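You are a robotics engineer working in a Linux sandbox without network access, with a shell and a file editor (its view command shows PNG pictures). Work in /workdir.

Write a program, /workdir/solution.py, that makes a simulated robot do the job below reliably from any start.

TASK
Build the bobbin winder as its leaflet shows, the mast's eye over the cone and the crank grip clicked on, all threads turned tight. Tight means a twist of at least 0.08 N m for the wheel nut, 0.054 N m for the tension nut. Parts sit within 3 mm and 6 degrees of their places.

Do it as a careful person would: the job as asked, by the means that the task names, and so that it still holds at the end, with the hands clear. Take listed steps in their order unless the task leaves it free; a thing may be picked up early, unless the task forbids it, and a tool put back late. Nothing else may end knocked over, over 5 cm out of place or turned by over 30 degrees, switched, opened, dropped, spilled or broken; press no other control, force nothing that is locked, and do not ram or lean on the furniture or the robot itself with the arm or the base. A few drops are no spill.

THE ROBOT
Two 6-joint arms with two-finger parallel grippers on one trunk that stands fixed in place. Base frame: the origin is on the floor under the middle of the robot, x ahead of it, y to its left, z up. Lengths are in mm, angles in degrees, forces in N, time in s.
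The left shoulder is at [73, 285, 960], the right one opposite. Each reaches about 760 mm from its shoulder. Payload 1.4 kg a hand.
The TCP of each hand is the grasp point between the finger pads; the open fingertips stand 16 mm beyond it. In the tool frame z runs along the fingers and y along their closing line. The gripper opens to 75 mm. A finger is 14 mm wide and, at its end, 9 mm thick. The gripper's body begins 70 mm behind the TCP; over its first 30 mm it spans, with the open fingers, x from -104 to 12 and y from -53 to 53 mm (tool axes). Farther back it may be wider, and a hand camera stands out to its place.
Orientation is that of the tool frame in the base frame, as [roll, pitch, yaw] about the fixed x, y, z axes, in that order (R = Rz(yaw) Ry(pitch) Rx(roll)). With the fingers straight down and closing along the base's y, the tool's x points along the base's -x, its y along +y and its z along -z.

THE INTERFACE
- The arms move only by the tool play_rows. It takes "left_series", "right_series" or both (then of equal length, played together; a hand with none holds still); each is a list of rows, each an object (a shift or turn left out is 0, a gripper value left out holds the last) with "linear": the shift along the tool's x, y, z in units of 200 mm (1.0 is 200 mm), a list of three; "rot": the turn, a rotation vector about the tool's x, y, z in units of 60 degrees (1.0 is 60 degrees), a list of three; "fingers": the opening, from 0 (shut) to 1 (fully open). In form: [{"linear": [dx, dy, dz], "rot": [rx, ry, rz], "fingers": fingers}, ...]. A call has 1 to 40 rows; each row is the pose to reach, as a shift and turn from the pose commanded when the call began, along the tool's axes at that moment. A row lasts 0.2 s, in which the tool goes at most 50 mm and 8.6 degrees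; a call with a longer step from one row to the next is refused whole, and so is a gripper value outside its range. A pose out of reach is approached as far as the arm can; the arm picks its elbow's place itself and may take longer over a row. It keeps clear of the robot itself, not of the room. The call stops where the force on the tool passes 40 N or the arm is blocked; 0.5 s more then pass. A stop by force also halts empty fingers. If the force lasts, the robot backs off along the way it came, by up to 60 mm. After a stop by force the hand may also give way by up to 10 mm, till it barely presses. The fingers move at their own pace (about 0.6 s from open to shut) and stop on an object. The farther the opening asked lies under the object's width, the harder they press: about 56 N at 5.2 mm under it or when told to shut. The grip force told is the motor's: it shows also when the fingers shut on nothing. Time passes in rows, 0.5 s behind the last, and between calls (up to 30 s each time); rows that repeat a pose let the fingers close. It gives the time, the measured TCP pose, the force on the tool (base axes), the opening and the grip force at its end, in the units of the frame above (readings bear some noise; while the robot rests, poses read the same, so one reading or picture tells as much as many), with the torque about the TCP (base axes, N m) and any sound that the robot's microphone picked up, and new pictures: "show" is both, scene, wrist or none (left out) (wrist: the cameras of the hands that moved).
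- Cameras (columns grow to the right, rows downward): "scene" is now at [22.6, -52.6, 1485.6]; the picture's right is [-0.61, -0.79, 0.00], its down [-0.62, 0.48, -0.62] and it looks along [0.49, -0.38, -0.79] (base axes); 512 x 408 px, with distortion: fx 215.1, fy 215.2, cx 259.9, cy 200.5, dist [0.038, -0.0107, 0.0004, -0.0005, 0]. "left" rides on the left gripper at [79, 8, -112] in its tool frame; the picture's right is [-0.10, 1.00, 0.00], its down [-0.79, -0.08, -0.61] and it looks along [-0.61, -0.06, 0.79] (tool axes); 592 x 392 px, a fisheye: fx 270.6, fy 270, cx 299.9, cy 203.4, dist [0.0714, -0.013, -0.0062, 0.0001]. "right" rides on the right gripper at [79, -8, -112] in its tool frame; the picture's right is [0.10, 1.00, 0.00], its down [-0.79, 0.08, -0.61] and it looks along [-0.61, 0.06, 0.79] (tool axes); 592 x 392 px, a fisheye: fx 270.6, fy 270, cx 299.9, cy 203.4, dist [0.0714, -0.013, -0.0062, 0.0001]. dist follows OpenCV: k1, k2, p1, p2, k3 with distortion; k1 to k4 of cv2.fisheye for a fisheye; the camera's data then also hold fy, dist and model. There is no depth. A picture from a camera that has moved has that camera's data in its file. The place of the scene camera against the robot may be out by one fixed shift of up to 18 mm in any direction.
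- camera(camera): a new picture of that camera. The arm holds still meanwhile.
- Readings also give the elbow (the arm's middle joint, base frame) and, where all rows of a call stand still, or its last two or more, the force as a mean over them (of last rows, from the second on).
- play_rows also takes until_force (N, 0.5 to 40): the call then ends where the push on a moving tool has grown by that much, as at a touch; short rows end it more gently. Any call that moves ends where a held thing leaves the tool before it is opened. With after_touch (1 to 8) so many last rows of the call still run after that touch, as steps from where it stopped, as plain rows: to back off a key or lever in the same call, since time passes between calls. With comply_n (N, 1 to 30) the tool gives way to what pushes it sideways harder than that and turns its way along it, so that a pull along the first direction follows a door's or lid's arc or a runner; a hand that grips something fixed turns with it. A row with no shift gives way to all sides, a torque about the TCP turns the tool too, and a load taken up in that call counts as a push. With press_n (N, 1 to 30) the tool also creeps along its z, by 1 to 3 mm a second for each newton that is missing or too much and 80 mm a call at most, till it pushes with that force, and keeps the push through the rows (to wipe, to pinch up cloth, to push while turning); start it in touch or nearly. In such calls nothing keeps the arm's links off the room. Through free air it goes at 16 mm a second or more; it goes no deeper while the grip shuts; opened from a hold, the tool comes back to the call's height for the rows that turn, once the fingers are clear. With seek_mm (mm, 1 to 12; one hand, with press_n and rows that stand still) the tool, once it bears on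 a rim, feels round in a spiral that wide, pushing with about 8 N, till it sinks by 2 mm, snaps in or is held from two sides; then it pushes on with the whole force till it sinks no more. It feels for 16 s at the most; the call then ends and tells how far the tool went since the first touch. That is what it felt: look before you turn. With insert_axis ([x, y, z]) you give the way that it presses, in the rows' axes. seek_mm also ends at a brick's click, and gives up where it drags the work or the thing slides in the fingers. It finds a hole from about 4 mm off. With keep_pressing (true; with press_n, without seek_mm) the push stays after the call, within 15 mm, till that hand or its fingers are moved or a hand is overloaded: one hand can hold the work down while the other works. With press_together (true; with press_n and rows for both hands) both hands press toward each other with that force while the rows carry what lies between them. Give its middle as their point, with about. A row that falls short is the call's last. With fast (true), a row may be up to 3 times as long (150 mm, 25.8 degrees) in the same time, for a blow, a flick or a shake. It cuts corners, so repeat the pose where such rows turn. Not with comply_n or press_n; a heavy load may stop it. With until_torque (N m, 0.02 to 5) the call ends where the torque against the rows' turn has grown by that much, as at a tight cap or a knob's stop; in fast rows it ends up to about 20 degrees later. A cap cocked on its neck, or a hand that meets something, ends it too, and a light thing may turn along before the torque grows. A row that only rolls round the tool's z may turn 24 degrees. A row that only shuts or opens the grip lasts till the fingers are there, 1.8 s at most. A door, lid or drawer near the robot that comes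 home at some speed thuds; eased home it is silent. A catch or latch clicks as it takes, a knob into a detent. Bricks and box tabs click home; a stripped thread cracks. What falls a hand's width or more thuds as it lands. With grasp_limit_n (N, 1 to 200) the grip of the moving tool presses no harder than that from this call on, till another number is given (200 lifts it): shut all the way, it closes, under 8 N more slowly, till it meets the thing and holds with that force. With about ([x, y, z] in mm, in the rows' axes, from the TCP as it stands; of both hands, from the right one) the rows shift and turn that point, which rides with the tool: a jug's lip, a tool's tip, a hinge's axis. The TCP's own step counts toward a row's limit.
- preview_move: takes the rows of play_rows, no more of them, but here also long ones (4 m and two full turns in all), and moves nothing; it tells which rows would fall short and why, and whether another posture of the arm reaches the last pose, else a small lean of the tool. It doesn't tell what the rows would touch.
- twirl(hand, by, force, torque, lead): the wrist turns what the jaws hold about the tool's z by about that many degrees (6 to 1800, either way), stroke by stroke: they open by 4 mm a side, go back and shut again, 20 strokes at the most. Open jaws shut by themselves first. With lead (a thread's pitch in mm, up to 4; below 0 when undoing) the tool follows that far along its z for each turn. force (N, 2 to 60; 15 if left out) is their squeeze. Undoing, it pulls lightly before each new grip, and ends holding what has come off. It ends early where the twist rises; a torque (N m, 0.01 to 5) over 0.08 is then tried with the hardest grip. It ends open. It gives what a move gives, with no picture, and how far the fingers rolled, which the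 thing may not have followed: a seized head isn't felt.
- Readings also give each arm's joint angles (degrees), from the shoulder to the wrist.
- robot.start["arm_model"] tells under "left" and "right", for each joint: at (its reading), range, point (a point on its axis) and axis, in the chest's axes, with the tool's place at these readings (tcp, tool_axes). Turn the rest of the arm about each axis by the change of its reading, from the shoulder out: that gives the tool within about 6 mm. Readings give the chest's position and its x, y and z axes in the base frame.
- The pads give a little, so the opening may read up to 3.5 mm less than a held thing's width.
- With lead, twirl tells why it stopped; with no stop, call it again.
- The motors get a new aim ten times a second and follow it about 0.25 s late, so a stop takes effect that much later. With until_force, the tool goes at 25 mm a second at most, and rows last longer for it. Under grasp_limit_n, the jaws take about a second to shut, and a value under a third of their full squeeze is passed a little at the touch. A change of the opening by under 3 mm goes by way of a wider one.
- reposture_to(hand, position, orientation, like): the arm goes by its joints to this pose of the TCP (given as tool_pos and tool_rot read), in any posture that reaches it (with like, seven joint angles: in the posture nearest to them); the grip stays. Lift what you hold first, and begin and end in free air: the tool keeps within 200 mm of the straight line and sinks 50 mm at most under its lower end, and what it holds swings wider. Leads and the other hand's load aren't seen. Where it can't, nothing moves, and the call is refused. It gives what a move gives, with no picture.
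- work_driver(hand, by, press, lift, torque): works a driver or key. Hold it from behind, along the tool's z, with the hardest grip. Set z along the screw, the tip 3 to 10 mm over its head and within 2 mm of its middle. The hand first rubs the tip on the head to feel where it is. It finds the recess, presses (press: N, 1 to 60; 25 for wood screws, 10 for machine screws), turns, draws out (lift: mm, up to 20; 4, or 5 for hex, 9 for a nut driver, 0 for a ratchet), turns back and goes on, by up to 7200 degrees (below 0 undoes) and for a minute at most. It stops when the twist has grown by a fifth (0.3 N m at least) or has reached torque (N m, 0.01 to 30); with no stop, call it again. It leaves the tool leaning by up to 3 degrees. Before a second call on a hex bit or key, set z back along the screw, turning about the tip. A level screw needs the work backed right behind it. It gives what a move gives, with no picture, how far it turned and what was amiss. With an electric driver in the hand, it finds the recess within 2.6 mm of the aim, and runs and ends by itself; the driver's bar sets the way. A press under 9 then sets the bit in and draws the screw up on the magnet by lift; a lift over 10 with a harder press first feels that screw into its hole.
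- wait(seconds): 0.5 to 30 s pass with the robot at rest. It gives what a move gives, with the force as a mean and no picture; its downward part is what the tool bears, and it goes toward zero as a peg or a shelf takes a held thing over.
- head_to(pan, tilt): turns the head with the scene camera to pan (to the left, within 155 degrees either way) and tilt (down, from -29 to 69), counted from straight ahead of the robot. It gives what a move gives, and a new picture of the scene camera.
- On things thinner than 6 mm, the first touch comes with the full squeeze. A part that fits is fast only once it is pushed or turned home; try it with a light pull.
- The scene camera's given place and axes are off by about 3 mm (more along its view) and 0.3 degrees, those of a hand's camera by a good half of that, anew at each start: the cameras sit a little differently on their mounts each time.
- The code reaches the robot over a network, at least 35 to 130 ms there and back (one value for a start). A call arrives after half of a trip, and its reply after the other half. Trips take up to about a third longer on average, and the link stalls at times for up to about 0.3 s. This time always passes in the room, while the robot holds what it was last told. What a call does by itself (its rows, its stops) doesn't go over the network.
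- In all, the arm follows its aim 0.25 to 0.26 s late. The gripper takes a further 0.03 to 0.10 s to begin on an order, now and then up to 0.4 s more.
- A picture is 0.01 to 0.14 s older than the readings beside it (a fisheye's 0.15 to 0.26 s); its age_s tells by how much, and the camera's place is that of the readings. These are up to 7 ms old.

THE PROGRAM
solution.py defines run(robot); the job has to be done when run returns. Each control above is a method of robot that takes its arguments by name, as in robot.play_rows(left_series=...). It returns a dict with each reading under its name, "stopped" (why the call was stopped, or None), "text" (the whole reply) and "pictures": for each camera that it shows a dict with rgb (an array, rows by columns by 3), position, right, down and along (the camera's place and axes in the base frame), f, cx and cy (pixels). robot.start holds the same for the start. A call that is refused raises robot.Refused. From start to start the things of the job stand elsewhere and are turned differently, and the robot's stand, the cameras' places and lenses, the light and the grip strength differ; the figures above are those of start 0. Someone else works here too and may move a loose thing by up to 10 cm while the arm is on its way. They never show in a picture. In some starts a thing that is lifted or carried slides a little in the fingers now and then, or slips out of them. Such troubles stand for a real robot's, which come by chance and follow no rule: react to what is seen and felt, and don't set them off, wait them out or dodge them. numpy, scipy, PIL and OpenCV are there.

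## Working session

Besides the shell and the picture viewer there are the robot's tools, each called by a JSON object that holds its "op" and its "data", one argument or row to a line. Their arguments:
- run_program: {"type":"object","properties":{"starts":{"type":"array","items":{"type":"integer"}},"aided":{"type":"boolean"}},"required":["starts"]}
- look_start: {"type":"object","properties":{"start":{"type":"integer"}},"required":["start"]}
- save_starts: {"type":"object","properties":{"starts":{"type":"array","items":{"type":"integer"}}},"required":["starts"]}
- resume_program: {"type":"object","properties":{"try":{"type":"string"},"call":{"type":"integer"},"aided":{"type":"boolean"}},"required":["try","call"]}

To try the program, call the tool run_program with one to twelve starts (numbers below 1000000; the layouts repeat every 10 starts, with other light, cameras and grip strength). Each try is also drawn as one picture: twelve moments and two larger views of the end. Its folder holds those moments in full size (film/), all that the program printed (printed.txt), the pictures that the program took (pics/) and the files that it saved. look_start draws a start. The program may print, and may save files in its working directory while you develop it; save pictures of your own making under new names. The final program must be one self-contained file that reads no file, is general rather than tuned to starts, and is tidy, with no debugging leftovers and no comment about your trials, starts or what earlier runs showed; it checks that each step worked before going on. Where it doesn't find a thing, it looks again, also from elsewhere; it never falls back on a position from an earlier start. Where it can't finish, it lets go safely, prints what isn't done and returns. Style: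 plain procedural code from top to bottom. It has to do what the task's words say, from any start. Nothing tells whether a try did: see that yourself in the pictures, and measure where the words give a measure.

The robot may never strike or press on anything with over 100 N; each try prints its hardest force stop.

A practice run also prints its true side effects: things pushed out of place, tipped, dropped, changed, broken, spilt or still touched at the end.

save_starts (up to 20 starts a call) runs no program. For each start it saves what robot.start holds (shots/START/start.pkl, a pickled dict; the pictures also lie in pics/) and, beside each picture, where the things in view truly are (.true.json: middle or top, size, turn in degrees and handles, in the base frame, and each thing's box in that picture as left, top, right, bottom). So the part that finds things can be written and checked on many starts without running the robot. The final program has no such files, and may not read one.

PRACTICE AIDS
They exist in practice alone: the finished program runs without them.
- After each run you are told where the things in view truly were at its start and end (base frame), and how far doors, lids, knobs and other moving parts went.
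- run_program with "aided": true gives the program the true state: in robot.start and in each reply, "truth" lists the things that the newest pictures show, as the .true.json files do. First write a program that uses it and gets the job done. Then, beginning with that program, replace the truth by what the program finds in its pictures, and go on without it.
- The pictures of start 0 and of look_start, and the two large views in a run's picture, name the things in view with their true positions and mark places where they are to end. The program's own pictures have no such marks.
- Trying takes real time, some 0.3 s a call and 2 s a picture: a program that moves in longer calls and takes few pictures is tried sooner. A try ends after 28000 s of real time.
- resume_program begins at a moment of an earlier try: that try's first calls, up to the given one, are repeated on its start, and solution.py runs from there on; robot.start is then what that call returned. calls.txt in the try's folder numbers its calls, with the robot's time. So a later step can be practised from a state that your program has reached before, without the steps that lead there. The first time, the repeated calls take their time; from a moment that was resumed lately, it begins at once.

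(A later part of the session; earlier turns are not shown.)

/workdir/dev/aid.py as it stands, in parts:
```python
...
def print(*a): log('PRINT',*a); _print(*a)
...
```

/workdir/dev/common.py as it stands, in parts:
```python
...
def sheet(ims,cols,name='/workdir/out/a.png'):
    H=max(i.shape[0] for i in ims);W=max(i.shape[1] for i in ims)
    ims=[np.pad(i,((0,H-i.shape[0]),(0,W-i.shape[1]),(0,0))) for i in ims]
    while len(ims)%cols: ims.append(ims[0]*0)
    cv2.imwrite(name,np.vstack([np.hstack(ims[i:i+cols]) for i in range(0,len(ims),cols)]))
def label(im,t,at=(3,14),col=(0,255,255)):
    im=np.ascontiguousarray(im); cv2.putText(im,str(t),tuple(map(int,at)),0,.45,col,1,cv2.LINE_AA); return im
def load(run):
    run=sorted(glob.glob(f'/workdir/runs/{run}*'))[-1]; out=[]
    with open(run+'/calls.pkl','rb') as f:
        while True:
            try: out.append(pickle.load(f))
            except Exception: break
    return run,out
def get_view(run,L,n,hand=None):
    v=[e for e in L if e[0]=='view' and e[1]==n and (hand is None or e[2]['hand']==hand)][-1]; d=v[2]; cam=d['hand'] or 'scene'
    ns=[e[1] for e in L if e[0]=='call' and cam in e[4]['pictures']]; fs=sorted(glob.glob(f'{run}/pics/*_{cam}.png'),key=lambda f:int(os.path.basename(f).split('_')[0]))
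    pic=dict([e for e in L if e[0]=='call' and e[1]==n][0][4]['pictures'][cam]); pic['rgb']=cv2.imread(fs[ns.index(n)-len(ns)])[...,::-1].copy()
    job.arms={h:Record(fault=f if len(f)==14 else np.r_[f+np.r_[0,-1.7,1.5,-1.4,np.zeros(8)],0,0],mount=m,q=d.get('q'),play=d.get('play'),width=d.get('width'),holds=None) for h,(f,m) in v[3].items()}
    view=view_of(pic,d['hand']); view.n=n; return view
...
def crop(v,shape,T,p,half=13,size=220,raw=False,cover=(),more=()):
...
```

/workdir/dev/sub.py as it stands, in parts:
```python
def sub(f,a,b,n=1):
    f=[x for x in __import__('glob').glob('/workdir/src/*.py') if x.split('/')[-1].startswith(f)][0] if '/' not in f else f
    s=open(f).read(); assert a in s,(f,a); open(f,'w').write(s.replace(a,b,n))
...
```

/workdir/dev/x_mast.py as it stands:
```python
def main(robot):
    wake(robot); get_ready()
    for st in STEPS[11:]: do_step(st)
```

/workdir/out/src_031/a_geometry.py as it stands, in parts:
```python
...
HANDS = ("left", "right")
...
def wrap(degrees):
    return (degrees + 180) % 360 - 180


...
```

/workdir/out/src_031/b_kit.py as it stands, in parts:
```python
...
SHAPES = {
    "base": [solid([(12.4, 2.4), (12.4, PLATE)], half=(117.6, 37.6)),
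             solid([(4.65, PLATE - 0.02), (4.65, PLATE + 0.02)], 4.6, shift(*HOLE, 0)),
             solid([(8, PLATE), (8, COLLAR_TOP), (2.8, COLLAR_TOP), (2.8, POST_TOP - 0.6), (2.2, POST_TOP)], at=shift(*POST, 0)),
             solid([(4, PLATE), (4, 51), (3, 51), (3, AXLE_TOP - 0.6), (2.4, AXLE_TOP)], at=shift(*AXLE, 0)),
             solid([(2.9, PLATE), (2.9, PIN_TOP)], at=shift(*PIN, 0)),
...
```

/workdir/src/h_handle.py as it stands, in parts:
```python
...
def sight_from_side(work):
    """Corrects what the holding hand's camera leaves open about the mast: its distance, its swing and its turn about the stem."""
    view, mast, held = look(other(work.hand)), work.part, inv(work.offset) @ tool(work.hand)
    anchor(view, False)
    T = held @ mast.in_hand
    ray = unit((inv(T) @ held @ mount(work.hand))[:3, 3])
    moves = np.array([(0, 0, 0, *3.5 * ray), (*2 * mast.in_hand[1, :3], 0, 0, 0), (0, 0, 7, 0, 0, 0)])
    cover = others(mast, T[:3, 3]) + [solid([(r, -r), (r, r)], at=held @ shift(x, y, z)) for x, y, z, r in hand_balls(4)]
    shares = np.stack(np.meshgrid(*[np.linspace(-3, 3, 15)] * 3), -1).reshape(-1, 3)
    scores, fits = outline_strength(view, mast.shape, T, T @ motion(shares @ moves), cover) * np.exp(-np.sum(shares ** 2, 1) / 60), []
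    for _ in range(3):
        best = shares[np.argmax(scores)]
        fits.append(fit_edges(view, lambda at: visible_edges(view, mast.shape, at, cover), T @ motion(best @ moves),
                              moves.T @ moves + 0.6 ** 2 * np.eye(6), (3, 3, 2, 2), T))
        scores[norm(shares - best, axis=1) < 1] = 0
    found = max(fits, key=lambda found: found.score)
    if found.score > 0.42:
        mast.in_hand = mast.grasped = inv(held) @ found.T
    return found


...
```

```bash
cd /workdir; sed -i 's/    if found.score > 0.42:\n        mast.in_hand/XX/' src/h_handle.py; python - <<'E'
exec(open('dev/sub.py').read())
sub('h','''    if found.score > 0.42:
        mast.in_hand''','''    if found.score > 0.5:
        mast.in_hand''')
E
dev/build.sh dev/x_mast.py
```

```text
2645 solution.py
```

{"op": "run_program", "data": {
  "starts": [120,122,126,129,124,125],
  "aided": true
}}

```text
start 120: the program ran to its end; ended at 624 s after 264 calls; force stops 0; side effects: none; picture: runs/033_start120/film.png
truly, at the start (base frame, mm): winder base middle [572.0, -241.0, 772.0], turned -82.0 degrees; thrust washer middle [402.0, -104.0, 755.0], turned -80.0 degrees; drive wheel middle [468.0, -608.0, 753.0], turned 116.0 degrees; winder spindle middle [496.0, -476.0, 758.0], turned 66.0 degrees; rubber tyre middle [407.0, -299.0, 744.0], turned -126.0 degrees; plastic bobbin middle [342.0, -234.0, 746.0], turned -16.0 degrees; tension disc middle [412.0, -163.0, 755.0], turned -80.0 degrees; tension disc middle [422.0, -222.0, 755.0], turned -80.0 degrees; tension spring middle [383.0, -387.0, 748.0], turned 47.0 degrees; cone rod middle [589.0, -444.0, 788.0], turned -81.0 degrees; cone seat middle [356.0, -513.0, 754.0], turned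 75.0 degrees; winding cone middle [280.0, -401.0, 788.0], turned 39.0 degrees; thread mast middle [524.0, -548.0, 748.0], turned 77.0 degrees; wheel nut middle [424.0, -436.0, 745.0], turned 25.0 degrees; crank grip middle [459.0, -349.0, 757.0], turned 119.0 degrees; tension nut middle [296.0, -256.0, 745.0], turned -93.0 degrees
truly, at the end (base frame, mm): winder base middle [572.0, -241.0, 772.0], turned -82.0 degrees; thrust washer middle [402.0, -104.0, 755.0], turned -80.0 degrees; drive wheel middle [468.0, -608.0, 753.0], turned 116.0 degrees; winder spindle middle [496.0, -476.0, 758.0], turned 66.0 degrees; rubber tyre middle [407.0, -299.0, 744.0], turned -126.0 degrees; plastic bobbin middle [342.0, -234.0, 746.0], turned -16.0 degrees; tension disc middle [412.0, -163.0, 755.0], turned -80.0 degrees; tension disc middle [422.0, -222.0, 755.0], turned -80.0 degrees; tension spring middle [383.0, -387.0, 748.0], turned 47.0 degrees; cone seat middle [553.0, -147.0, 774.0], turned 123.0 degrees; winding cone middle [553.0, -147.0, 812.0], turned 117.0 degrees; thread mast middle [573.0, -169.0, 824.0], turned -82.0 degrees; wheel nut middle [424.0, -436.0, 745.0], turned 25.0 degrees; crank grip middle [459.0, -349.0, 757.0], turned 119.0 degrees; tension nut middle [296.0, -256.0, 745.0], turned -93.0 degrees; disc board middle [412.0, -163.0, 746.0], turned -80.0 degrees

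start 122: the program ran to its end; ended at 940 s after 394 calls; force stops 0; side effects: none; picture: runs/033_start122/film.png
truly, at the start (base frame, mm): winder base middle [544.0, 168.0, 772.0], turned 141.0 degrees; thrust washer middle [368.0, 122.0, 755.0], turned -43.0 degrees; drive wheel middle [632.0, -73.0, 753.0], turned -133.0 degrees; winder spindle middle [456.0, -102.0, 758.0], turned -34.0 degrees; rubber tyre middle [388.0, -8.0, 744.0], turned -118.0 degrees; plastic bobbin middle [293.0, 42.0, 746.0], turned 127.0 degrees; tension disc middle [411.0, 81.0, 755.0], turned -43.0 degrees; tension disc middle [455.0, 39.0, 755.0], turned -43.0 degrees; tension spring middle [475.0, 104.0, 748.0], turned 170.0 degrees; cone rod middle [690.0, 64.0, 788.0], turned -41.0 degrees; cone seat middle [540.0, -34.0, 754.0], turned 119.0 degrees; winding cone middle [526.0, -196.0, 788.0], turned 33.0 degrees; thread mast middle [692.0, -200.0, 748.0], turned 101.0 degrees; wheel nut middle [445.0, -36.0, 745.0], turned -64.0 degrees; crank grip middle [335.0, 221.0, 757.0], turned 14.0 degrees; tension nut middle [658.0, -183.0, 745.0], turned -73.0 degrees
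truly, at the end (base frame, mm): winder base middle [544.0, 168.0, 772.0], turned 141.0 degrees; thrust washer middle [368.0, 122.0, 755.0], turned -43.0 degrees; drive wheel middle [632.0, -73.0, 753.0], turned -133.0 degrees; winder spindle middle [456.0, -102.0, 758.0], turned -34.0 degrees; rubber tyre middle [388.0, -8.0, 744.0], turned -118.0 degrees; plastic bobbin middle [293.0, 42.0, 746.0], turned 127.0 degrees; tension disc middle [411.0, 81.0, 755.0], turned -43.0 degrees; tension disc middle [455.0, 39.0, 755.0], turned -43.0 degrees; tension spring middle [475.0, 104.0, 748.0], turned 170.0 degrees; cone seat middle [622.0, 113.0, 774.0], turned 138.0 degrees; winding cone middle [622.0, 113.0, 812.0], turned 58.0 degrees; thread mast middle [591.0, 115.0, 824.0], turned 141.0 degrees; wheel nut middle [445.0, -36.0, 745.0], turned -64.0 degrees; crank grip middle [335.0, 221.0, 757.0], turned 14.0 degrees; tension nut middle [658.0, -183.0, 745.0], turned -73.0 degrees; leaflet middle [745.0, 222.0, 873.0], turned -45.0 degrees

start 126: the program ran to its end; ended at 916 s after 419 calls; force stops 0; side effects: none; picture: runs/033_start126/film.png
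truly, at the start (base frame, mm): winder base middle [432.0, 217.0, 772.0], turned -50.0 degrees; thrust washer middle [252.0, 123.0, 755.0], turned -80.0 degrees; drive wheel middle [531.0, -44.0, 753.0], turned 117.0 degrees; winder spindle middle [371.0, -124.0, 758.0], turned -7.0 degrees; rubber tyre middle [249.0, 266.0, 744.0], turned -25.0 degrees; plastic bobbin middle [344.0, -71.0, 746.0], turned 146.0 degrees; tension disc middle [262.0, 64.0, 755.0], turned -80.0 degrees; tension disc middle [271.0, 5.0, 755.0], turned -80.0 degrees; tension spring middle [433.0, -165.0, 748.0], turned 29.0 degrees; cone rod middle [584.0, 90.0, 788.0], turned -46.0 degrees; cone seat middle [701.0, -28.0, 754.0], turned -160.0 degrees; winding cone middle [534.0, -212.0, 788.0], turned 8.0 degrees; thread mast middle [680.0, -105.0, 750.0], turned -49.0 degrees; wheel nut middle [438.0, 75.0, 745.0], turned -21.0 degrees; crank grip middle [366.0, 145.0, 757.0], turned 0.0 degrees; tension nut middle [411.0, -38.0, 745.0], turned -139.0 degrees
truly, at the end (base frame, mm): winder base middle [432.0, 217.0, 772.0], turned -50.0 degrees; thrust washer middle [252.0, 123.0, 755.0], turned -80.0 degrees; drive wheel middle [531.0, -44.0, 753.0], turned 117.0 degrees; winder spindle middle [371.0, -124.0, 758.0], turned -7.0 degrees; rubber tyre middle [249.0, 266.0, 744.0], turned -25.0 degrees; plastic bobbin middle [344.0, -71.0, 746.0], turned 146.0 degrees; tension disc middle [262.0, 64.0, 755.0], turned -80.0 degrees; tension disc middle [271.0, 5.0, 755.0], turned -80.0 degrees; tension spring middle [433.0, -165.0, 748.0], turned 29.0 degrees; cone seat middle [366.0, 286.0, 774.0], turned -91.0 degrees; winding cone middle [367.0, 286.0, 812.0], turned 83.0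 degrees; thread mast middle [395.0, 278.0, 824.0], turned -50.0 degrees; wheel nut middle [438.0, 75.0, 745.0], turned -21.0 degrees; crank grip middle [366.0, 145.0, 757.0], turned 0.0 degrees; tension nut middle [411.0, -38.0, 745.0], turned -139.0 degrees; leather washer middle [237.0, 371.0, 755.0], turned -45.0 degrees
Trying the mast again: no hand can bring the mast to its place
Trying the mast again: no hand can bring the mast to its place
Trying the mast again: the fingers missed the mast
Trying the mast again: no hand can bring the mast to its place

start 129: the program ran to its end; ended at 840 s after 385 calls; force stops 0; side effects: none; picture: runs/033_start129/film.png
truly, at the start (base frame, mm): winder base middle [563.0, 168.0, 772.0], turned 135.0 degrees; thrust washer middle [337.0, 119.0, 755.0], turned -36.0 degrees; drive wheel middle [642.0, -180.0, 753.0], turned -144.0 degrees; winder spindle middle [519.0, 50.0, 758.0], turned -122.0 degrees; rubber tyre middle [389.0, 216.0, 744.0], turned -160.0 degrees; plastic bobbin middle [544.0, -93.0, 746.0], turned -173.0 degrees; tension disc middle [385.0, 83.0, 755.0], turned -36.0 degrees; tension disc middle [434.0, 48.0, 755.0], turned -36.0 degrees; cone rod middle [663.0, 25.0, 789.0], turned -50.0 degrees; cone seat middle [487.0, -10.0, 754.0], turned 117.0 degrees; winding cone middle [489.0, -120.0, 788.0], turned 81.0 degrees; thread mast middle [734.0, -23.0, 765.0], turned 39.0 degrees; wheel nut middle [424.0, 150.0, 745.0], turned -14.0 degrees; crank grip middle [274.0, 219.0, 757.0], turned -55.0 degrees; tension nut middle [325.0, 12.0, 745.0], turned -144.0 degrees; ring saddle middle [233.0, 297.0, 757.0], turned -45.0 degrees
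truly, at the end (base frame, mm): winder base middle [563.0, 168.0, 772.0], turned 135.0 degrees; thrust washer middle [337.0, 119.0, 755.0], turned -36.0 degrees; drive wheel middle [642.0, -180.0, 753.0], turned -144.0 degrees; winder spindle middle [519.0, 50.0, 758.0], turned -122.0 degrees; rubber tyre middle [389.0, 216.0, 744.0], turned -160.0 degrees; plastic bobbin middle [544.0, -93.0, 746.0], turned -173.0 degrees; tension disc middle [385.0, 83.0, 755.0], turned -36.0 degrees; tension disc middle [434.0, 48.0, 755.0], turned -36.0 degrees; tension spring middle [612.0, -29.0, 748.0], turned -113.0 degrees; cone seat middle [634.0, 104.0, 774.0], turned 138.0 degrees; winding cone middle [633.0, 104.0, 812.0], turned 111.0 degrees; thread mast middle [605.0, 110.0, 824.0], turned 135.0 degrees; wheel nut middle [424.0, 150.0, 745.0], turned -14.0 degrees; crank grip middle [274.0, 219.0, 757.0], turned -55.0 degrees; tension nut middle [325.0, 12.0, 745.0], turned -144.0 degrees; rod block middle [681.0, 4.0, 751.0], turned -43.0 degrees
Trying the rod again: the rod isn't where it was
Trying the rod again: the rod isn't where it was

start 124: the program ran to its end; ended at 648 s after 287 calls; force stops 0; side effects: none; picture: runs/033_start124/film.png
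truly, at the start (base frame, mm): winder base middle [552.0, 203.0, 772.0], turned -48.0 degrees; thrust washer middle [338.0, 206.0, 755.0], turned -45.0 degrees; drive wheel middle [575.0, -41.0, 753.0], turned 77.0 degrees; winder spindle middle [356.0, 59.0, 758.0], turned -127.0 degrees; rubber tyre middle [393.0, 295.0, 744.0], turned -150.0 degrees; plastic bobbin middle [313.0, 82.0, 746.0], turned 162.0 degrees; tension disc middle [380.0, 163.0, 755.0], turned -45.0 degrees; tension disc middle [423.0, 121.0, 755.0], turned -45.0 degrees; tension spring middle [551.0, -161.0, 748.0], turned -141.0 degrees; cone rod middle [681.0, 81.0, 788.0], turned -39.0 degrees; cone seat middle [497.0, 51.0, 754.0], turned 132.0 degrees; winding cone middle [619.0, -138.0, 788.0], turned 131.0 degrees; thread mast middle [664.0, -70.0, 749.0], turned 81.0 degrees; wheel nut middle [258.0, 188.0, 745.0], turned 70.0 degrees; crank grip middle [430.0, 194.0, 757.0], turned -174.0 degrees; tension nut middle [663.0, 16.0, 745.0], turned -163.0 degrees
truly, at the end (base frame, mm): winder base middle [552.0, 203.0, 772.0], turned -48.0 degrees; thrust washer middle [338.0, 206.0, 755.0], turned -45.0 degrees; drive wheel middle [575.0, -41.0, 753.0], turned 77.0 degrees; winder spindle middle [356.0, 59.0, 758.0], turned -127.0 degrees; rubber tyre middle [393.0, 295.0, 744.0], turned -150.0 degrees; plastic bobbin middle [313.0, 82.0, 746.0], turned 162.0 degrees; tension disc middle [380.0, 163.0, 755.0], turned -45.0 degrees; tension disc middle [423.0, 121.0, 755.0], turned -45.0 degrees; tension spring middle [551.0, -161.0, 748.0], turned -141.0 degrees; cone seat middle [485.0, 270.0, 774.0], turned 158.0 degrees; winding cone middle [484.0, 270.0, 812.0], turned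 170.0 degrees; thread mast middle [513.0, 262.0, 824.0], turned -48.0 degrees; wheel nut middle [258.0, 188.0, 745.0], turned 70.0 degrees; crank grip middle [430.0, 194.0, 757.0], turned -174.0 degrees; tension nut middle [663.0, 16.0, 745.0], turned -163.0 degrees; disc board middle [380.0, 163.0, 746.0], turned -45.0 degrees

start 125: the program ran to its end; ended at 676 s after 281 calls; force stops 0; side effects: none; picture: runs/033_start125/film.png
truly, at the start (base frame, mm): winder base middle [486.0, 178.0, 772.0], turned -45.0 degrees; thrust washer middle [280.0, 213.0, 755.0], turned -74.0 degrees; drive wheel middle [529.0, -59.0, 753.0], turned -41.0 degrees; winder spindle middle [549.0, 242.0, 758.0], turned -138.0 degrees; rubber tyre middle [686.0, -59.0, 744.0], turned -55.0 degrees; plastic bobbin middle [629.0, -114.0, 746.0], turned 37.0 degrees; tension disc middle [297.0, 156.0, 755.0], turned -74.0 degrees; tension disc middle [314.0, 98.0, 755.0], turned -74.0 degrees; tension spring middle [470.0, 10.0, 748.0], turned -104.0 degrees; cone rod middle [652.0, 85.0, 788.0], turned -30.0 degrees; cone seat middle [257.0, 35.0, 754.0], turned 22.0 degrees; winding cone middle [518.0, -224.0, 788.0], turned -180.0 degrees; thread mast middle [716.0, 6.0, 759.0], turned -5.0 degrees; wheel nut middle [377.0, 33.0, 745.0], turned 78.0 degrees; crank grip middle [333.0, -16.0, 757.0], turned -59.0 degrees; tension nut middle [506.0, 44.0, 745.0], turned -64.0 degrees
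truly, at the end (base frame, mm): winder base middle [486.0, 178.0, 772.0], turned -45.0 degrees; thrust washer middle [280.0, 213.0, 755.0], turned -74.0 degrees; drive wheel middle [529.0, -59.0, 753.0], turned -41.0 degrees; winder spindle middle [549.0, 242.0, 758.0], turned -138.0 degrees; rubber tyre middle [686.0, -59.0, 744.0], turned -55.0 degrees; plastic bobbin middle [629.0, -114.0, 746.0], turned 37.0 degrees; tension disc middle [297.0, 156.0, 755.0], turned -74.0 degrees; tension disc middle [314.0, 98.0, 755.0], turned -74.0 degrees; tension spring middle [470.0, 10.0, 748.0], turned -104.0 degrees; cone seat middle [417.0, 242.0, 774.0], turned 74.0 degrees; winding cone middle [416.0, 242.0, 812.0], turned -127.0 degrees; thread mast middle [446.0, 238.0, 825.0], turned -48.0 degrees; wheel nut middle [377.0, 33.0, 745.0], turned 78.0 degrees; crank grip middle [333.0, -16.0, 757.0], turned -59.0 degrees; tension nut middle [506.0, 44.0, 745.0], turned -64.0 degrees; disc board middle [297.0, 156.0, 746.0], turned -74.0 degrees
```

```bash
cd /workdir; for s in 120 122 126 129 124 125; do echo == $s; awk '/STEP mast/{p=1} p' runs/033_start$s/log.txt | grep -E "side|watch|near|touch|in\?|rub|PRINT|work|lowered|seated" | sed 's/^\[\([0-9]*\) [0-9]*\]/\1/; s/ slip \[[^]]*\] sc/ sc/; s/ \]/]/g; s/  */ /g' | cut -c1-130; done
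```

```text
== 120
214 work yaw 0.0 stroke 0.0 tilt 61
218 watch True 409
220 side 0.49 208 base 0.48 moved [-1.9 -1. -6. -5. 7.5 -3.8] yaw -1 2 true (5.0, 1)
220 near [ 0.6 0.7 14.4] true [-0.8 1.1 14. 1.] sc 0.69 0.48
223 side 0.46 182 base 0.53 moved [ 0.5 0.2 -2.5 -1.3 2.4 -0.8] yaw -2 0 true (0.0, 1)
223 near [0.3 0.6 5.] true [-0.1 1.1 4.9 1.] sc 0.72 0.53
224 in? False [ 0.6 -0.9 -0.7]
226 side 0.53 194 base 0.48 moved [-2.1 -0.9 -8.8 -5.2 7.7 -3.8] yaw -9 2 true (-1.0, 1)
226 touch [-4.9 7.9 -4.] true [ 3.7 -7.5 -0.8 1.] sc 0.74 0.48
228 rub [ 0.9 -1.2] 2.0 [ 0.7 -4.6 -9.7]
228 in? True [ 0.7 -4.6 -9.7]
232 side 0.45 210 base 0.46 moved [ 0.1 0.1 -3.1 -0.3 0.3 -0.1] yaw -2 1 true (1.0, 8)
232 touch [ -1.5 2. -11.1] true [ 5.7 -7.4 -8.7 8.] sc 0.73 0.46
233 rub [ 0. -0.] 2.0 [ -0.9 1.2 -11.5]
237 side 0.43 210 base 0.44 moved [-0.4 -0.6 -4.5 0.9 -1. 0.6] yaw -4 1 true (1.0, 7)
237 touch [ -3.5 3.5 -12.9] true [ 5.8 -6.6 -9.8 7.] sc 0.68 0.44
238 rub [ 0.3 -1.5] 2.5 [ -0.9 1.6 -12.7]
242 side 0.47 205 base 0.4 moved [ 0.9 0.7 -11.8 -0.7 0.8 -0.5] yaw -12 2 true (1.0, 6)
242 touch [ -2.3 3.6 -15.8] true [ 5.3 -6.5 -10.9 6.] sc 0.71 0.4
246 side 0.42 199 base 0.41 moved [ 0.1 0.3 -3.3 -1.1 1.2 -0.8] yaw -3 1 true (1.0, 6)
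246 touch [ -2.8 4.2 -16.1] true [ 5.2 -5.9 -11.8 6.] sc 0.66 0.41
247 rub [ 0. -0.] 3.0 [ -1.6 3.7 -15.8]
251 side 0.48 194 base 0.37 moved [ 0.5 0.4 -8.4 -1.1 1.2 -0.5] yaw -9 1 true (1.0, 5)
251 touch [ -2.8 3.7 -18.4] true [ 5. -5. -13.6 5.] sc 0.62 0.37
255 side 0.48 211 base 0.48 moved [-0.9 -0.5 -8.3 1.9 -1.9 1.2] yaw -8 1 true (1.0, 5)
255 touch [ -2. 3.7 -20.] true [ 5.8 -4.9 -14.3 5.] sc 0.53 0.48
255 lowered True
264 seated True 2 seen [0.2 0.3 0.5] true [ 0.2 -0.3 0.2 2.]
== 122
269 work yaw 90.0 stroke 0.0 tilt 71
273 watch True 474
275 side 0.62 184 base 0.56 moved [ 2.1 1.1 -0.3 -0.5 0.7 -0.5] yaw 91 3 true (91.0, 3)
275 near [ 0.4 -3.8 17.3] true [ 0.5 -4.1 17. 3.] sc 0.75 0.56
278 side 0.56 182 base 0.58 moved [ 0.4 0. -0.5 -0.5 0.8 -0.6] yaw 90 0 true (90.0, 1)
278 near [-0. 0.2 6.2] true [-0.3 0. 6.3 1.] sc 0.75 0.58
279 in? False [ 0.6 -0.2 -0.6]
281 side 0.59 184 base 0.61 moved [ 0.1 0.2 -0.6 -0.3 0.5 -0.2] yaw 90 0 true (91.0, 1)
281 touch [ 2. -0.8 0.7] true [ 2.5 -0.6 0.2 1.] sc 0.74 0.61
282 rub [-0.4 0.1] 2.0 [ 4.6 2.4 -13.8]
282 in? True [ 4.6 2.4 -13.8]
287 side 0.71 149 base 0.6 moved [ 1.4 0.8 -0.3 -1.2 1.8 -0.7] yaw 90 1 true (90.0, 2)
287 touch [ 0.4 0.1 -24.4] true [ 0.2 0. -23.9 2.] sc 0.68 0.6
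287 lowered True
296 seated True 2 seen [-0.4 0.6 0.1] true [-0. -0.1 0.1 2.]
307 work yaw 0.0 stroke 0.0 tilt 50
311 watch True 344
313 side 0.46 157 base 0.6 moved [ 0. -0.8 -11.1 2.3 0.2 1.3] yaw -10 1 true (-15.0, 1)
313 near [-1.1 -2.5 14.6] true [-4.3 7. 14.7 1.] sc 0.52 0.6
316 side 0.41 157 base 0.62 moved [ 0.1 2.9 7. 2.2 -0. 1.5] yaw 7 3 true (-16.0, 1)
316 near [ 0.2 -1.1 5.3] true [-2.2 8.2 4.9 1.] sc 0.59 0.62
317 in? False [ 1.6 0. -0.5]
319 side 0.53 158 base 0.63 moved [ 0. 0. -6.8 2.3 0.3 1.2] yaw -7 0 true (-17.0, 0)
319 touch [3.1 1.6 1.3] true [-0.2 7.9 0.2 0.] sc 0.57 0.63
320 rub [-0.7 -0.] 2.0 [ 0.6 -1.2 0.2]
320 in? False [ 0.6 -1.2 0.2]
321 rub [-1. 0.7] 2.7 [ 0.4 -1.5 0.2]
321 in? False [ 0.4 -1.5 0.2]
327 side 0.49 150 base 0.63 moved [ 0.2 -1.8 -4. 1. 0.2 0.1] yaw -2 2 true (-13.0, 1)
327 near [-0.6 -1.1 14.1] true [-7.2 6.9 13. 1.] sc 0.58 0.63
329 in? False [ 0.4 -0.2 -0.5]
331 side 0.46 147 base 0.65 moved [ 0.1 -0.1 -4.8 -0.4 -0. -0.3] yaw -4 0 true (-16.0, 1)
331 touch [-1. -0.3 0.2] true [-7.2 9.3 0.2 1.] sc 0.58 0.65
332 rub [-0.5 0.] 2.2 [-0.3 -0.5 0.5]
332 in? False [-0.3 -0.5 0.5]
333 rub [-0.3 0.3] 2.9 [ 0.7 -0.7 -0.1]
333 in? False [ 0.7 -0.7 -0.1]
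339 side 0.4 165 base 0.65 moved [-0.2 1.7 -9.3 0.1 0.1 -0.] yaw -9 2 true (-18.0, 1)
339 near [-0.8 0.9 15.1] true [-4.4 9.9 15. 1.] sc 0.59 0.65
341 in? False [-0.8 -0.9 -0.7]
343 side 0.38 164 base 0.66 moved [ 0.1 0.1 1. -0.2 -0.1 0.1] yaw 1 1 true (-18.0, 1)
343 touch [-1.8 -1.5 0.6] true [-5.4 9. -0.1 1.] sc 0.53 0.66
344 rub [-0.1 0.3] 2.4 [ 0.6 -1.7 0.4]
344 in? False [ 0.6 -1.7 0.4]
345 rub [-0.5 1.3] 3.1 [-0. -2.3 0.6]
345 in? False [-0. -2.3 0.6]
351 side 0.4 149 base 0.64 moved [ 0. -1.3 -3.1 0.8 0.2 0.3] yaw -3 2 true (-19.0, 1)
351 near [ 0.8 -2. 14.9] true [-6.5 8.6 14.3 1.] sc 0.57 0.64
353 in? False [ 1.4 -1.3 -0.5]
355 side 0.44 140 base 0.63 moved [ 0.1 -0.2 -5.2 0.5 0.2 -0.] yaw -5 0 true (-19.0, 1)
355 touch [-0.9 0.7 0.1] true [-7.5 11.8 -0.1 1.] sc 0.54 0.63
356 rub [0.1 0.2] 2.6 [ 0.5 0.4 -0.1]
356 in? False [ 0.5 0.4 -0.1]
357 rub [-0.2 -0.1] 3.3 [ 0.4 0.4 -0.]
357 in? False [ 0.4 0.4 -0.]
363 side 0.4 165 base 0.63 moved [ 0.1 -0.6 -0.3 0.2 0. 0.] yaw 0 1 true (-19.0, 1)
363 near [-0.8 -0.6 14.2] true [-4.3 10.1 14.1 1.] sc 0.58 0.63
365 in? False [ 2.7 -0.4 -0.7]
367 side 0.5 150 base 0.63 moved [ 0.1 -1. -7.2 0.4 0.1 0.3] yaw -7 1 true (-19.0, 1)
367 touch [2.2 1.6 0.4] true [1.4 9.1 0.8 1.] sc 0.58 0.63
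368 rub [-0.3 -0.1] 2.8 [-0.9 -2.6 0.6]
368 in? False [-0.9 -2.6 0.6]
369 rub [0.2 1.4] 3.5 [ 1. -1.1 0.4]
369 in? False [ 1. -1.1 0.4]
375 side 0.64 149 base 0.65 moved [-0.3 0.7 -6. -1.3 -0.5 -1.2] yaw -11 0 true (-13.0, 0)
375 near [ 0.7 -1.8 13.3] true [ 0.3 -1.8 14.1 0.] sc 0.55 0.65
377 in? False [ 1. -0.1 -1.8]
379 side 0.55 158 base 0.64 moved [ 0.1 -0.9 0.1 1.8 0.7 0.4] yaw 0 1 true (-1.0, 0)
379 touch [ 1.5 1.7 -0.5] true [1.7 1.7 0.7 0.] sc 0.75 0.64
380 rub [-0.6 -0.5] 3.0 [ 1.2 1.1 -7.5]
380 in? True [ 1.2 1.1 -7.5]
385 side 0.59 124 base 0.61 moved [ 0.4 -0.7 3.5 0.5 0.3 0.3] yaw 4 1 true (0.0, 2)
385 touch [ 1. 1.1 -24.4] true [ 1.2 3.6 -22.3 2.] sc 0.78 0.61
385 lowered True
394 seated True 2 seen [-0.1 -0.2 -0.1] true [ 1.5 -0.2 0.1 2.]
== 126
236 PRINT Trying the mast again: no hand can bring the mast to its place
253 PRINT Trying the mast again: no hand can bring the mast to its place
296 PRINT Trying the mast again: the fingers missed the mast
315 PRINT Trying the mast again: no hand can bring the mast to its place
392 work yaw -0.0 stroke 0.0 tilt 59
396 watch True 557
398 side 0.73 118 base 0.76 moved [-0. -0.3 1.2 -0.5 1.1 -0.4] yaw 3 1 true (0.0, 0)
398 near [ 1.2 1.3 12.5] true [ 0.9 0.6 12. 0.] sc 0.74 0.76
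401 side 0.64 96 base 0.76 moved [ 0.3 0.4 3.9 -0.1 0.2 -0.1] yaw 3 0 true (-3.0, 0)
401 near [ 1.5 -1.5 6.5] true [-1.2 0.1 5.6 0.] sc 0.75 0.76
402 in? False [-0.8 0.3 -0.2]
404 side 0.63 53 base 0.72 moved [ 0.8 0.3 -0.4 0.1 -0.1 0.1] yaw -3 0 true (-6.0, 0)
404 touch [-0.7 -1.4 0.8] true [-1.6 -0.2 0. 0.] sc 0.75 0.72
405 rub [-0.2 0.6] 2.0 [ 0.7 -4.7 -7.1]
405 in? True [ 0.7 -4.7 -7.1]
410 side 0.71 57 base 0.74 moved [ 0.5 0.2 2.3 -0.1 0.1 -0.1] yaw 3 0 true (0.0, 2)
410 touch [ 1.3 -1.9 -23.1] true [ -0.3 -1. -24. 2.] sc 0.67 0.74
410 lowered True
419 seated True 2 seen [ 0.3 0.1 -0.2] true [0.1 0.5 0.2 2.]
== 129
299 work yaw 90.0 stroke 0.0 tilt 70
303 watch True 407
305 side 0.61 207 base 0.61 moved [ 0.4 0.3 2.5 1.5 -1.5 0.3] yaw 93 1 true (91.0, 1)
305 near [ 3.4 1.4 15.5] true [ 0.8 0.9 15.7 1.] sc 0.71 0.61
308 side 0.6 192 base 0.62 moved [ 0.8 0.4 -3.2 -0.5 0.5 -0.9] yaw 87 1 true (87.0, 0)
308 near [-1.5 -1.1 8.2] true [-1.9 -1.3 8.1 0.] sc 0.79 0.62
309 in? False [ 2.7 2.3 -0.9]
311 side 0.54 208 base 0.65 moved [-0.4 -0.4 4.1 -0.2 0.3 -0.2] yaw 94 1 true (91.0, 1)
311 touch [1.4 2. 0.1] true [-1.3 1.5 0.2 1.] sc 0.75 0.65
312 rub [ 0.1 -0.1] 2.0 [ 2.4 6.7 -15.4]
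312 in? True [ 2.4 6.7 -15.4]
316 side 0.45 154 base 0.64 moved [ 0.7 1.2 2.8 -0.7 0.9 -0.3] yaw 90 2 true (90.0, 2)
316 touch [ 2.7 1.7 -20.] true [ 1.7 2.8 -19.7 2.] sc 0.8 0.64
320 side 0.5 154 base 0.65 moved [ 1.6 1.1 -6.1 -0.8 0.9 -0.3] yaw 85 2 true (90.0, 2)
320 touch [ 1.1 -0.6 -24.7] true [ 0.6 1.1 -24.1 2.] sc 0.75 0.65
320 lowered True
329 seated True 2 seen [-0.4 0.3 0.1] true [-0.7 0.9 0.3 2.]
342 work yaw 0.0 stroke 0.0 tilt 50
346 watch True 347
348 side 0.63 161 base 0.75 moved [-0.1 -0.9 -7.9 2.6 0.1 0.9] yaw -8 0 true (-11.0, 0)
348 near [ 1.7 -0.8 14.] true [ 0.9 1.4 14. 0.] sc 0.54 0.75
351 side 0.55 167 base 0.74 moved [-0.2 -0.1 6.3 1.8 0.5 0.8] yaw 10 1 true (-4.0, 1)
351 near [-0. 1.3 7.6] true [-6.8 7.4 6.5 1.] sc 0.6 0.74
352 in? False [ 0.5 -1.1 -0.1]
354 side 0.56 153 base 0.74 moved [-0.1 0.3 -2. -1.9 -0.1 -1.] yaw -4 1 true (-14.0, 1)
354 touch [-0.3 -4.1 -0.1] true [-2.5 1.4 -0.1 1.] sc 0.62 0.74
355 rub [0.1 0.5] 2.0 [ 0.7 -2.8 -0.5]
355 in? False [ 0.7 -2.8 -0.5]
356 rub [-0.4 2.2] 2.7 [ 0.2 -2.8 -0.3]
356 in? False [ 0.2 -2.8 -0.3]
362 side 0.54 149 base 0.75 moved [ 0. -0.5 -7.6 -0. -0. -0.3] yaw -6 1 true (-14.0, 2)
362 near [ 1.1 -1.7 14.7] true [-2.3 3.3 14.8 2.] sc 0.59 0.75
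364 in? False [ 1.6 0.3 -0.8]
366 side 0.66 148 base 0.75 moved [ 0. -0.8 -6.2 1.4 0.3 0.4] yaw -3 1 true (-8.0, 1)
366 touch [1.1 2.7 0.8] true [-1.3 5.3 0.7 1.] sc 0.5 0.75
367 rub [-0.2 -0.] 2.2 [ 3.2 -0.9 -6.7]
367 in? True [ 3.2 -0.9 -6.7]
371 side 0.72 145 base 0.75 moved [-0.5 2. -2.4 -1.4 -0.3 -1.1] yaw -3 3 true (-3.0, 2)
371 touch [ 1.2 -0.1 -11.1] true [ -0.4 -0.1 -10.6 2.] sc 0.6 0.75
376 side 0.62 122 base 0.75 moved [ 0.5 -0.6 1. 0.2 0. 0.3] yaw 1 1 true (0.0, 0)
376 touch [ 2.6 0.4 -24.] true [ 0.4 2.4 -23.6 0.] sc 0.58 0.75
376 lowered True
385 seated True 2 seen [ 0.2 -0.1 0.] true [-0.1 0.8 0.1 2.]
== 124
257 work yaw 0.0 stroke 0.0 tilt 60
262 watch True 555
264 side 0.71 78 base 0.74 moved [ 1.1 0.8 4.2 -0.2 0.3 -0.2] yaw 5 1 true (-2.0, 2)
264 near [-1.8 -0. 16.3] true [-4.7 3.4 14.8 2.] sc 0.73 0.74
267 side 0.62 78 base 0.76 moved [-1.6 -1. -6.5 -0.1 -0.2 0.1] yaw -9 1 true (-7.0, 1)
267 near [1.2 0.1 6.5] true [ 2.5 -2.7 4. 1.] sc 0.71 0.76
268 in? True [-1.3 -1.3 -7.]
274 side 0.59 56 base 0.74 moved [ 0.6 0.3 2.9 0.1 -0.2 0.] yaw 1 1 true (2.0, 1)
274 touch [ 0.3 -0.5 -20.4] true [ -0.1 -1.1 -23.1 1.] sc 0.72 0.74
278 side 0.56 56 base 0.73 moved [ 0.7 0.3 1.2 0.1 -0.3 0.] yaw -1 2 true (0.0, 1)
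278 touch [ 0.5 -0.6 -22.9] true [ 0.4 -0.1 -24. 1.] sc 0.75 0.73
278 lowered True
287 seated True 2 seen [0. 0.1 0.2] true [ 0.3 -0.5 -0.1 2.]
== 125
250 work yaw -0.0 stroke 0.0 tilt 71
254 watch True 344
256 side 0.56 263 base 0.75 moved [ 0.9 0.5 -4.8 -0.1 -0.1 -0.] yaw -6 1 true (-4.0, 1)
256 near [ 0.1 -1.3 13.8] true [ 1. -0.8 13.8 1.] sc 0.78 0.75
259 side 0.67 261 base 0.75 moved [ 0.4 -0.2 1.6 -0.9 1.2 -0.9] yaw 2 0 true (2.0, 1)
259 near [ 0.3 -0.6 2.7] true [0.6 1.3 3.1 1.] sc 0.72 0.75
260 in? False [ 2.3 -0.4 -0.8]
262 side 0.65 261 base 0.74 moved [-0.1 -0.4 -2.3 0.3 -0.6 -0.2] yaw 0 0 true (0.0, 0)
262 touch [-1.4 0. 0.6] true [-0.3 0.7 0.2 0.] sc 0.75 0.74
263 rub [0.2 0.1] 2.0 [ -0.5 -4.9 -11.7]
263 in? True [ -0.5 -4.9 -11.7]
268 side 0.54 211 base 0.62 moved [ 2.4 1.1 0.6 -1.9 3.7 -0.5] yaw 3 2 true (0.0, 3)
268 touch [ -2.7 0.8 -20.6] true [ 0.1 2.7 -19.7 3.] sc 0.8 0.62
272 side 0.65 210 base 0.6 moved [ 1.4 0.6 -2.2 -0.4 0.6 -0.3] yaw -2 1 true (-3.0, 1)
272 touch [ -0.4 0.9 -24.4] true [ -0.1 2.2 -23.8 1.] sc 0.78 0.6
272 lowered True
281 seated True 2 seen [0.1 0. 0.2] true [0. 0.7 0.4 1.]
```

```bash
cd /workdir; cat > dev/sides.py <<'E'
exec(open('/workdir/dev/common.py').read())
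ims=[]
for arg in sys.argv[1:]:
    r,ns=arg.split(':'); run,L=load(r)
    for n in map(int,ns.split(',')):
        e=[e for e in L if e[0]=='side' and e[1]==n][0]; v=get_view(run,L,n); v.T=e[5]; T0=e[2]['held']@e[2]['in_hand']
        for raw in (1,0): ims.append(label(crop(v,SHAPES['mast'],e[3],(-10,-10,70),130,380,raw,more=[(SHAPES['base'],e[2]['base'],())]),f'{r[-3:]}:{n} {e[4]:.2f}'))
sheet(ims,4)
E
python dev/sides.py 033_start120:220 033_start122:313,339 033_start124:264 033_start129:351 033_start126:401
```

```text
(no output)
```

View /workdir/out/a.png

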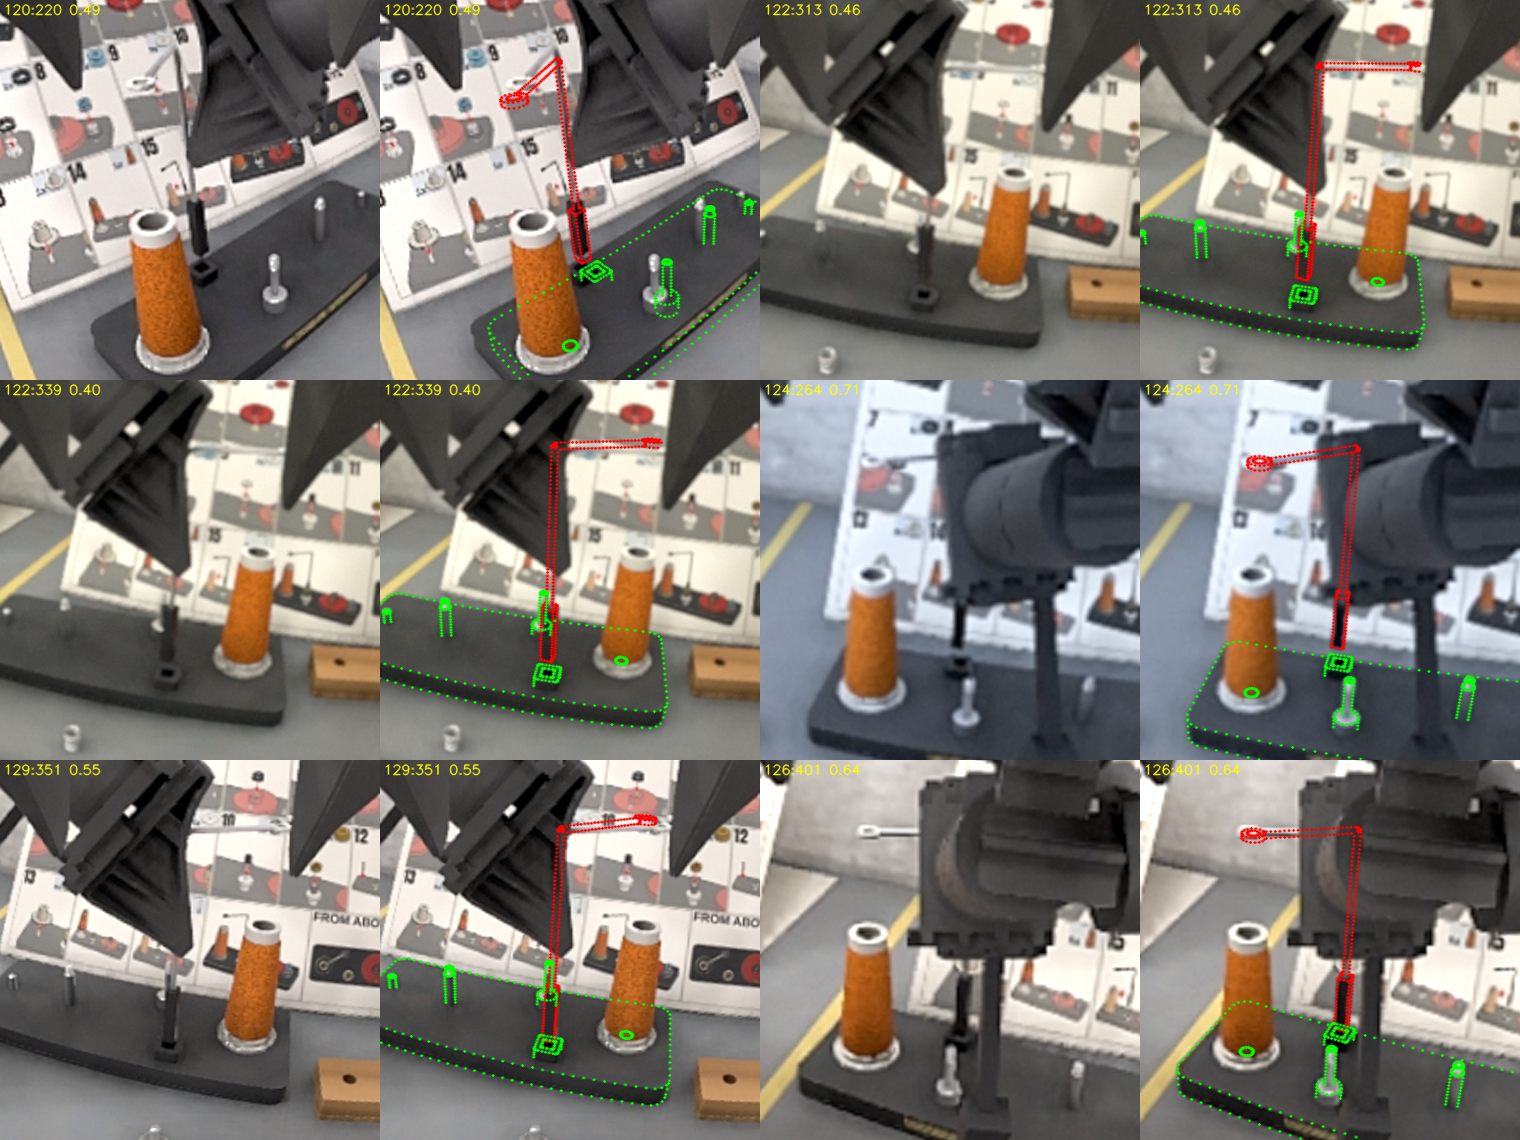

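```bash
cd /workdir; cat > dev/mastroll.py <<'E'
exec(open('/workdir/dev/common.py').read())
def tr(e,name): return next((t for t in e[4].get('truth',[]) if t['name']==name),None)
for arg in sys.argv[1:]:
    r,a,b=arg.split(':'); run,L=load(r); B=None
    for e in L:
        if e[0]!='call': continue
        B=tr(e,'winder base') or B
        if int(a)<=e[1]<=int(b):
            t=tr(e,'thread mast'); h=[x for x in HANDS if x+'_series' in e[3]]
            print(e[1],e[2],*([h[0],len(e[3][h[0]+'_series']),'w',e[4][h[0]+'_grip_width'],e[4][h[0]+'_tool_pos'],e[4][h[0]+'_tool_rot']] if h else []),*(['yaw',wrap(t['yaw']-B['yaw']),'tilt',t['tilt'],t['centre']] if t else []))
E
python dev/mastroll.py 033_start122:298:313 033_start129:334:348; grep -h " pick mast" runs/033_start12[29]/log.txt
```

```text
298 play_rows left 7 w 74.8 [501.3, 171.3, 940.9] [-179.1, 9.4, 177.7] yaw 90.0 tilt 2 [557.0, 155.0, 824.0]
299 camera yaw 90.0 tilt 2 [557.0, 155.0, 824.0]
300 reposture_to yaw 90.0 tilt 2 [557.0, 155.0, 824.0]
301 play_rows left 16 w 17.8 [530.6, 92.1, 863.5] [177.7, 47.1, -130.7] yaw 90.0 tilt 2 [557.0, 155.0, 824.0]
302 camera yaw 90.0 tilt 2 [557.0, 155.0, 824.0]
303 play_rows left 14 w 17.8 [551.3, 118.8, 828.9] [179.0, 47.0, -127.0] yaw 90.0 tilt 2 [557.0, 155.0, 824.0]
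304 camera yaw 90.0 tilt 2 [557.0, 155.0, 824.0]
305 play_rows left 2 w 2.6 [552.0, 118.4, 828.8] [179.7, 47.0, -126.1] yaw 86.0 tilt 2 [560.0, 154.0, 824.0]
306 play_rows left 7 w 2.5 [552.3, 119.2, 873.3] [-179.1, 46.9, -124.9] yaw 81.0 tilt 2 [563.0, 154.0, 868.0]
307 camera yaw 81.0 tilt 2 [563.0, 154.0, 868.0]
308 reposture_to yaw 80.0 tilt 2 [564.0, 154.0, 868.0]
309 play_rows left 23 w 2.5 [553.8, 123.2, 869.8] [178.9, 50.5, 139.5] yaw -14.0 tilt 1 [588.0, 108.0, 864.0]
310 reposture_to yaw -14.0 tilt 1 [588.0, 108.0, 864.0]
311 play_rows right 19 w 74.7 [488.4, 17.3, 967.0] [-176.3, 41.3, -118.9] yaw -15.0 tilt 1 [588.0, 108.0, 864.0]
312 camera yaw -15.0 tilt 1 [588.0, 107.0, 864.0]
313 camera yaw -15.0 tilt 1 [588.0, 107.0, 864.0]
334 play_rows left 21 w 18.7 [547.6, 90.0, 874.0] [-178.6, 49.6, -129.7] yaw 90.0 tilt 2 [574.0, 153.0, 824.0]
335 camera yaw 90.0 tilt 2 [574.0, 153.0, 824.0]
336 play_rows left 14 w 18.7 [567.3, 115.7, 833.3] [-179.0, 49.6, -130.8] yaw 90.0 tilt 2 [574.0, 153.0, 824.0]
337 play_rows left 9 w 18.7 [569.1, 114.5, 836.9] [-178.3, 49.5, -130.5] yaw 90.0 tilt 2 [574.0, 153.0, 824.0]
338 play_rows left 9 w 18.7 [568.0, 114.8, 833.7] [-178.9, 49.6, -131.0] yaw 90.0 tilt 2 [574.0, 153.0, 824.0]
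339 camera yaw 90.0 tilt 2 [574.0, 153.0, 824.0]
340 play_rows left 2 w 2.2 [569.5, 115.1, 833.6] [-177.9, 49.5, -129.9] yaw 86.0 tilt 2 [578.0, 152.0, 824.0]
341 play_rows left 7 w 2.0 [571.0, 114.1, 873.6] [-176.5, 48.8, -128.4] yaw 85.0 tilt 3 [581.0, 152.0, 863.0]
342 camera yaw 85.0 tilt 3 [581.0, 152.0, 863.0]
343 reposture_to yaw 85.0 tilt 3 [581.0, 152.0, 864.0]
344 play_rows left 20 w 2.0 [567.2, 117.5, 865.0] [-177.2, 49.0, 143.4] yaw -10.0 tilt 0 [600.0, 106.0, 863.0]
345 reposture_to yaw -10.0 tilt 0 [600.0, 106.0, 863.0]
346 play_rows right 20 w 75.0 [497.6, 10.7, 962.4] [179.4, 37.8, -127.5] yaw -11.0 tilt 0 [600.0, 105.0, 863.0]
347 camera yaw -11.0 tilt 0 [600.0, 105.0, 863.0]
348 camera yaw -11.0 tilt 0 [600.0, 105.0, 863.0]
[229 503]  pick mast right tilt 42 at [ 4. -6. 86.]
[259 576]  pick mast right tilt -23 at [ 4. -7. 82.]
[299 689]  pick mast left tilt 48 at [ 7.  0. 86.]
[79 163]  pick mast left tilt -40 at [-43. -35. 161.]
[260 508]  pick mast right tilt 33 at [-19. -20. 156.]
[288 588]  pick mast right tilt -24 at [ 6. -6. 82.]
[332 716]  pick mast left tilt 48 at [ 7.  0. 86.]
```

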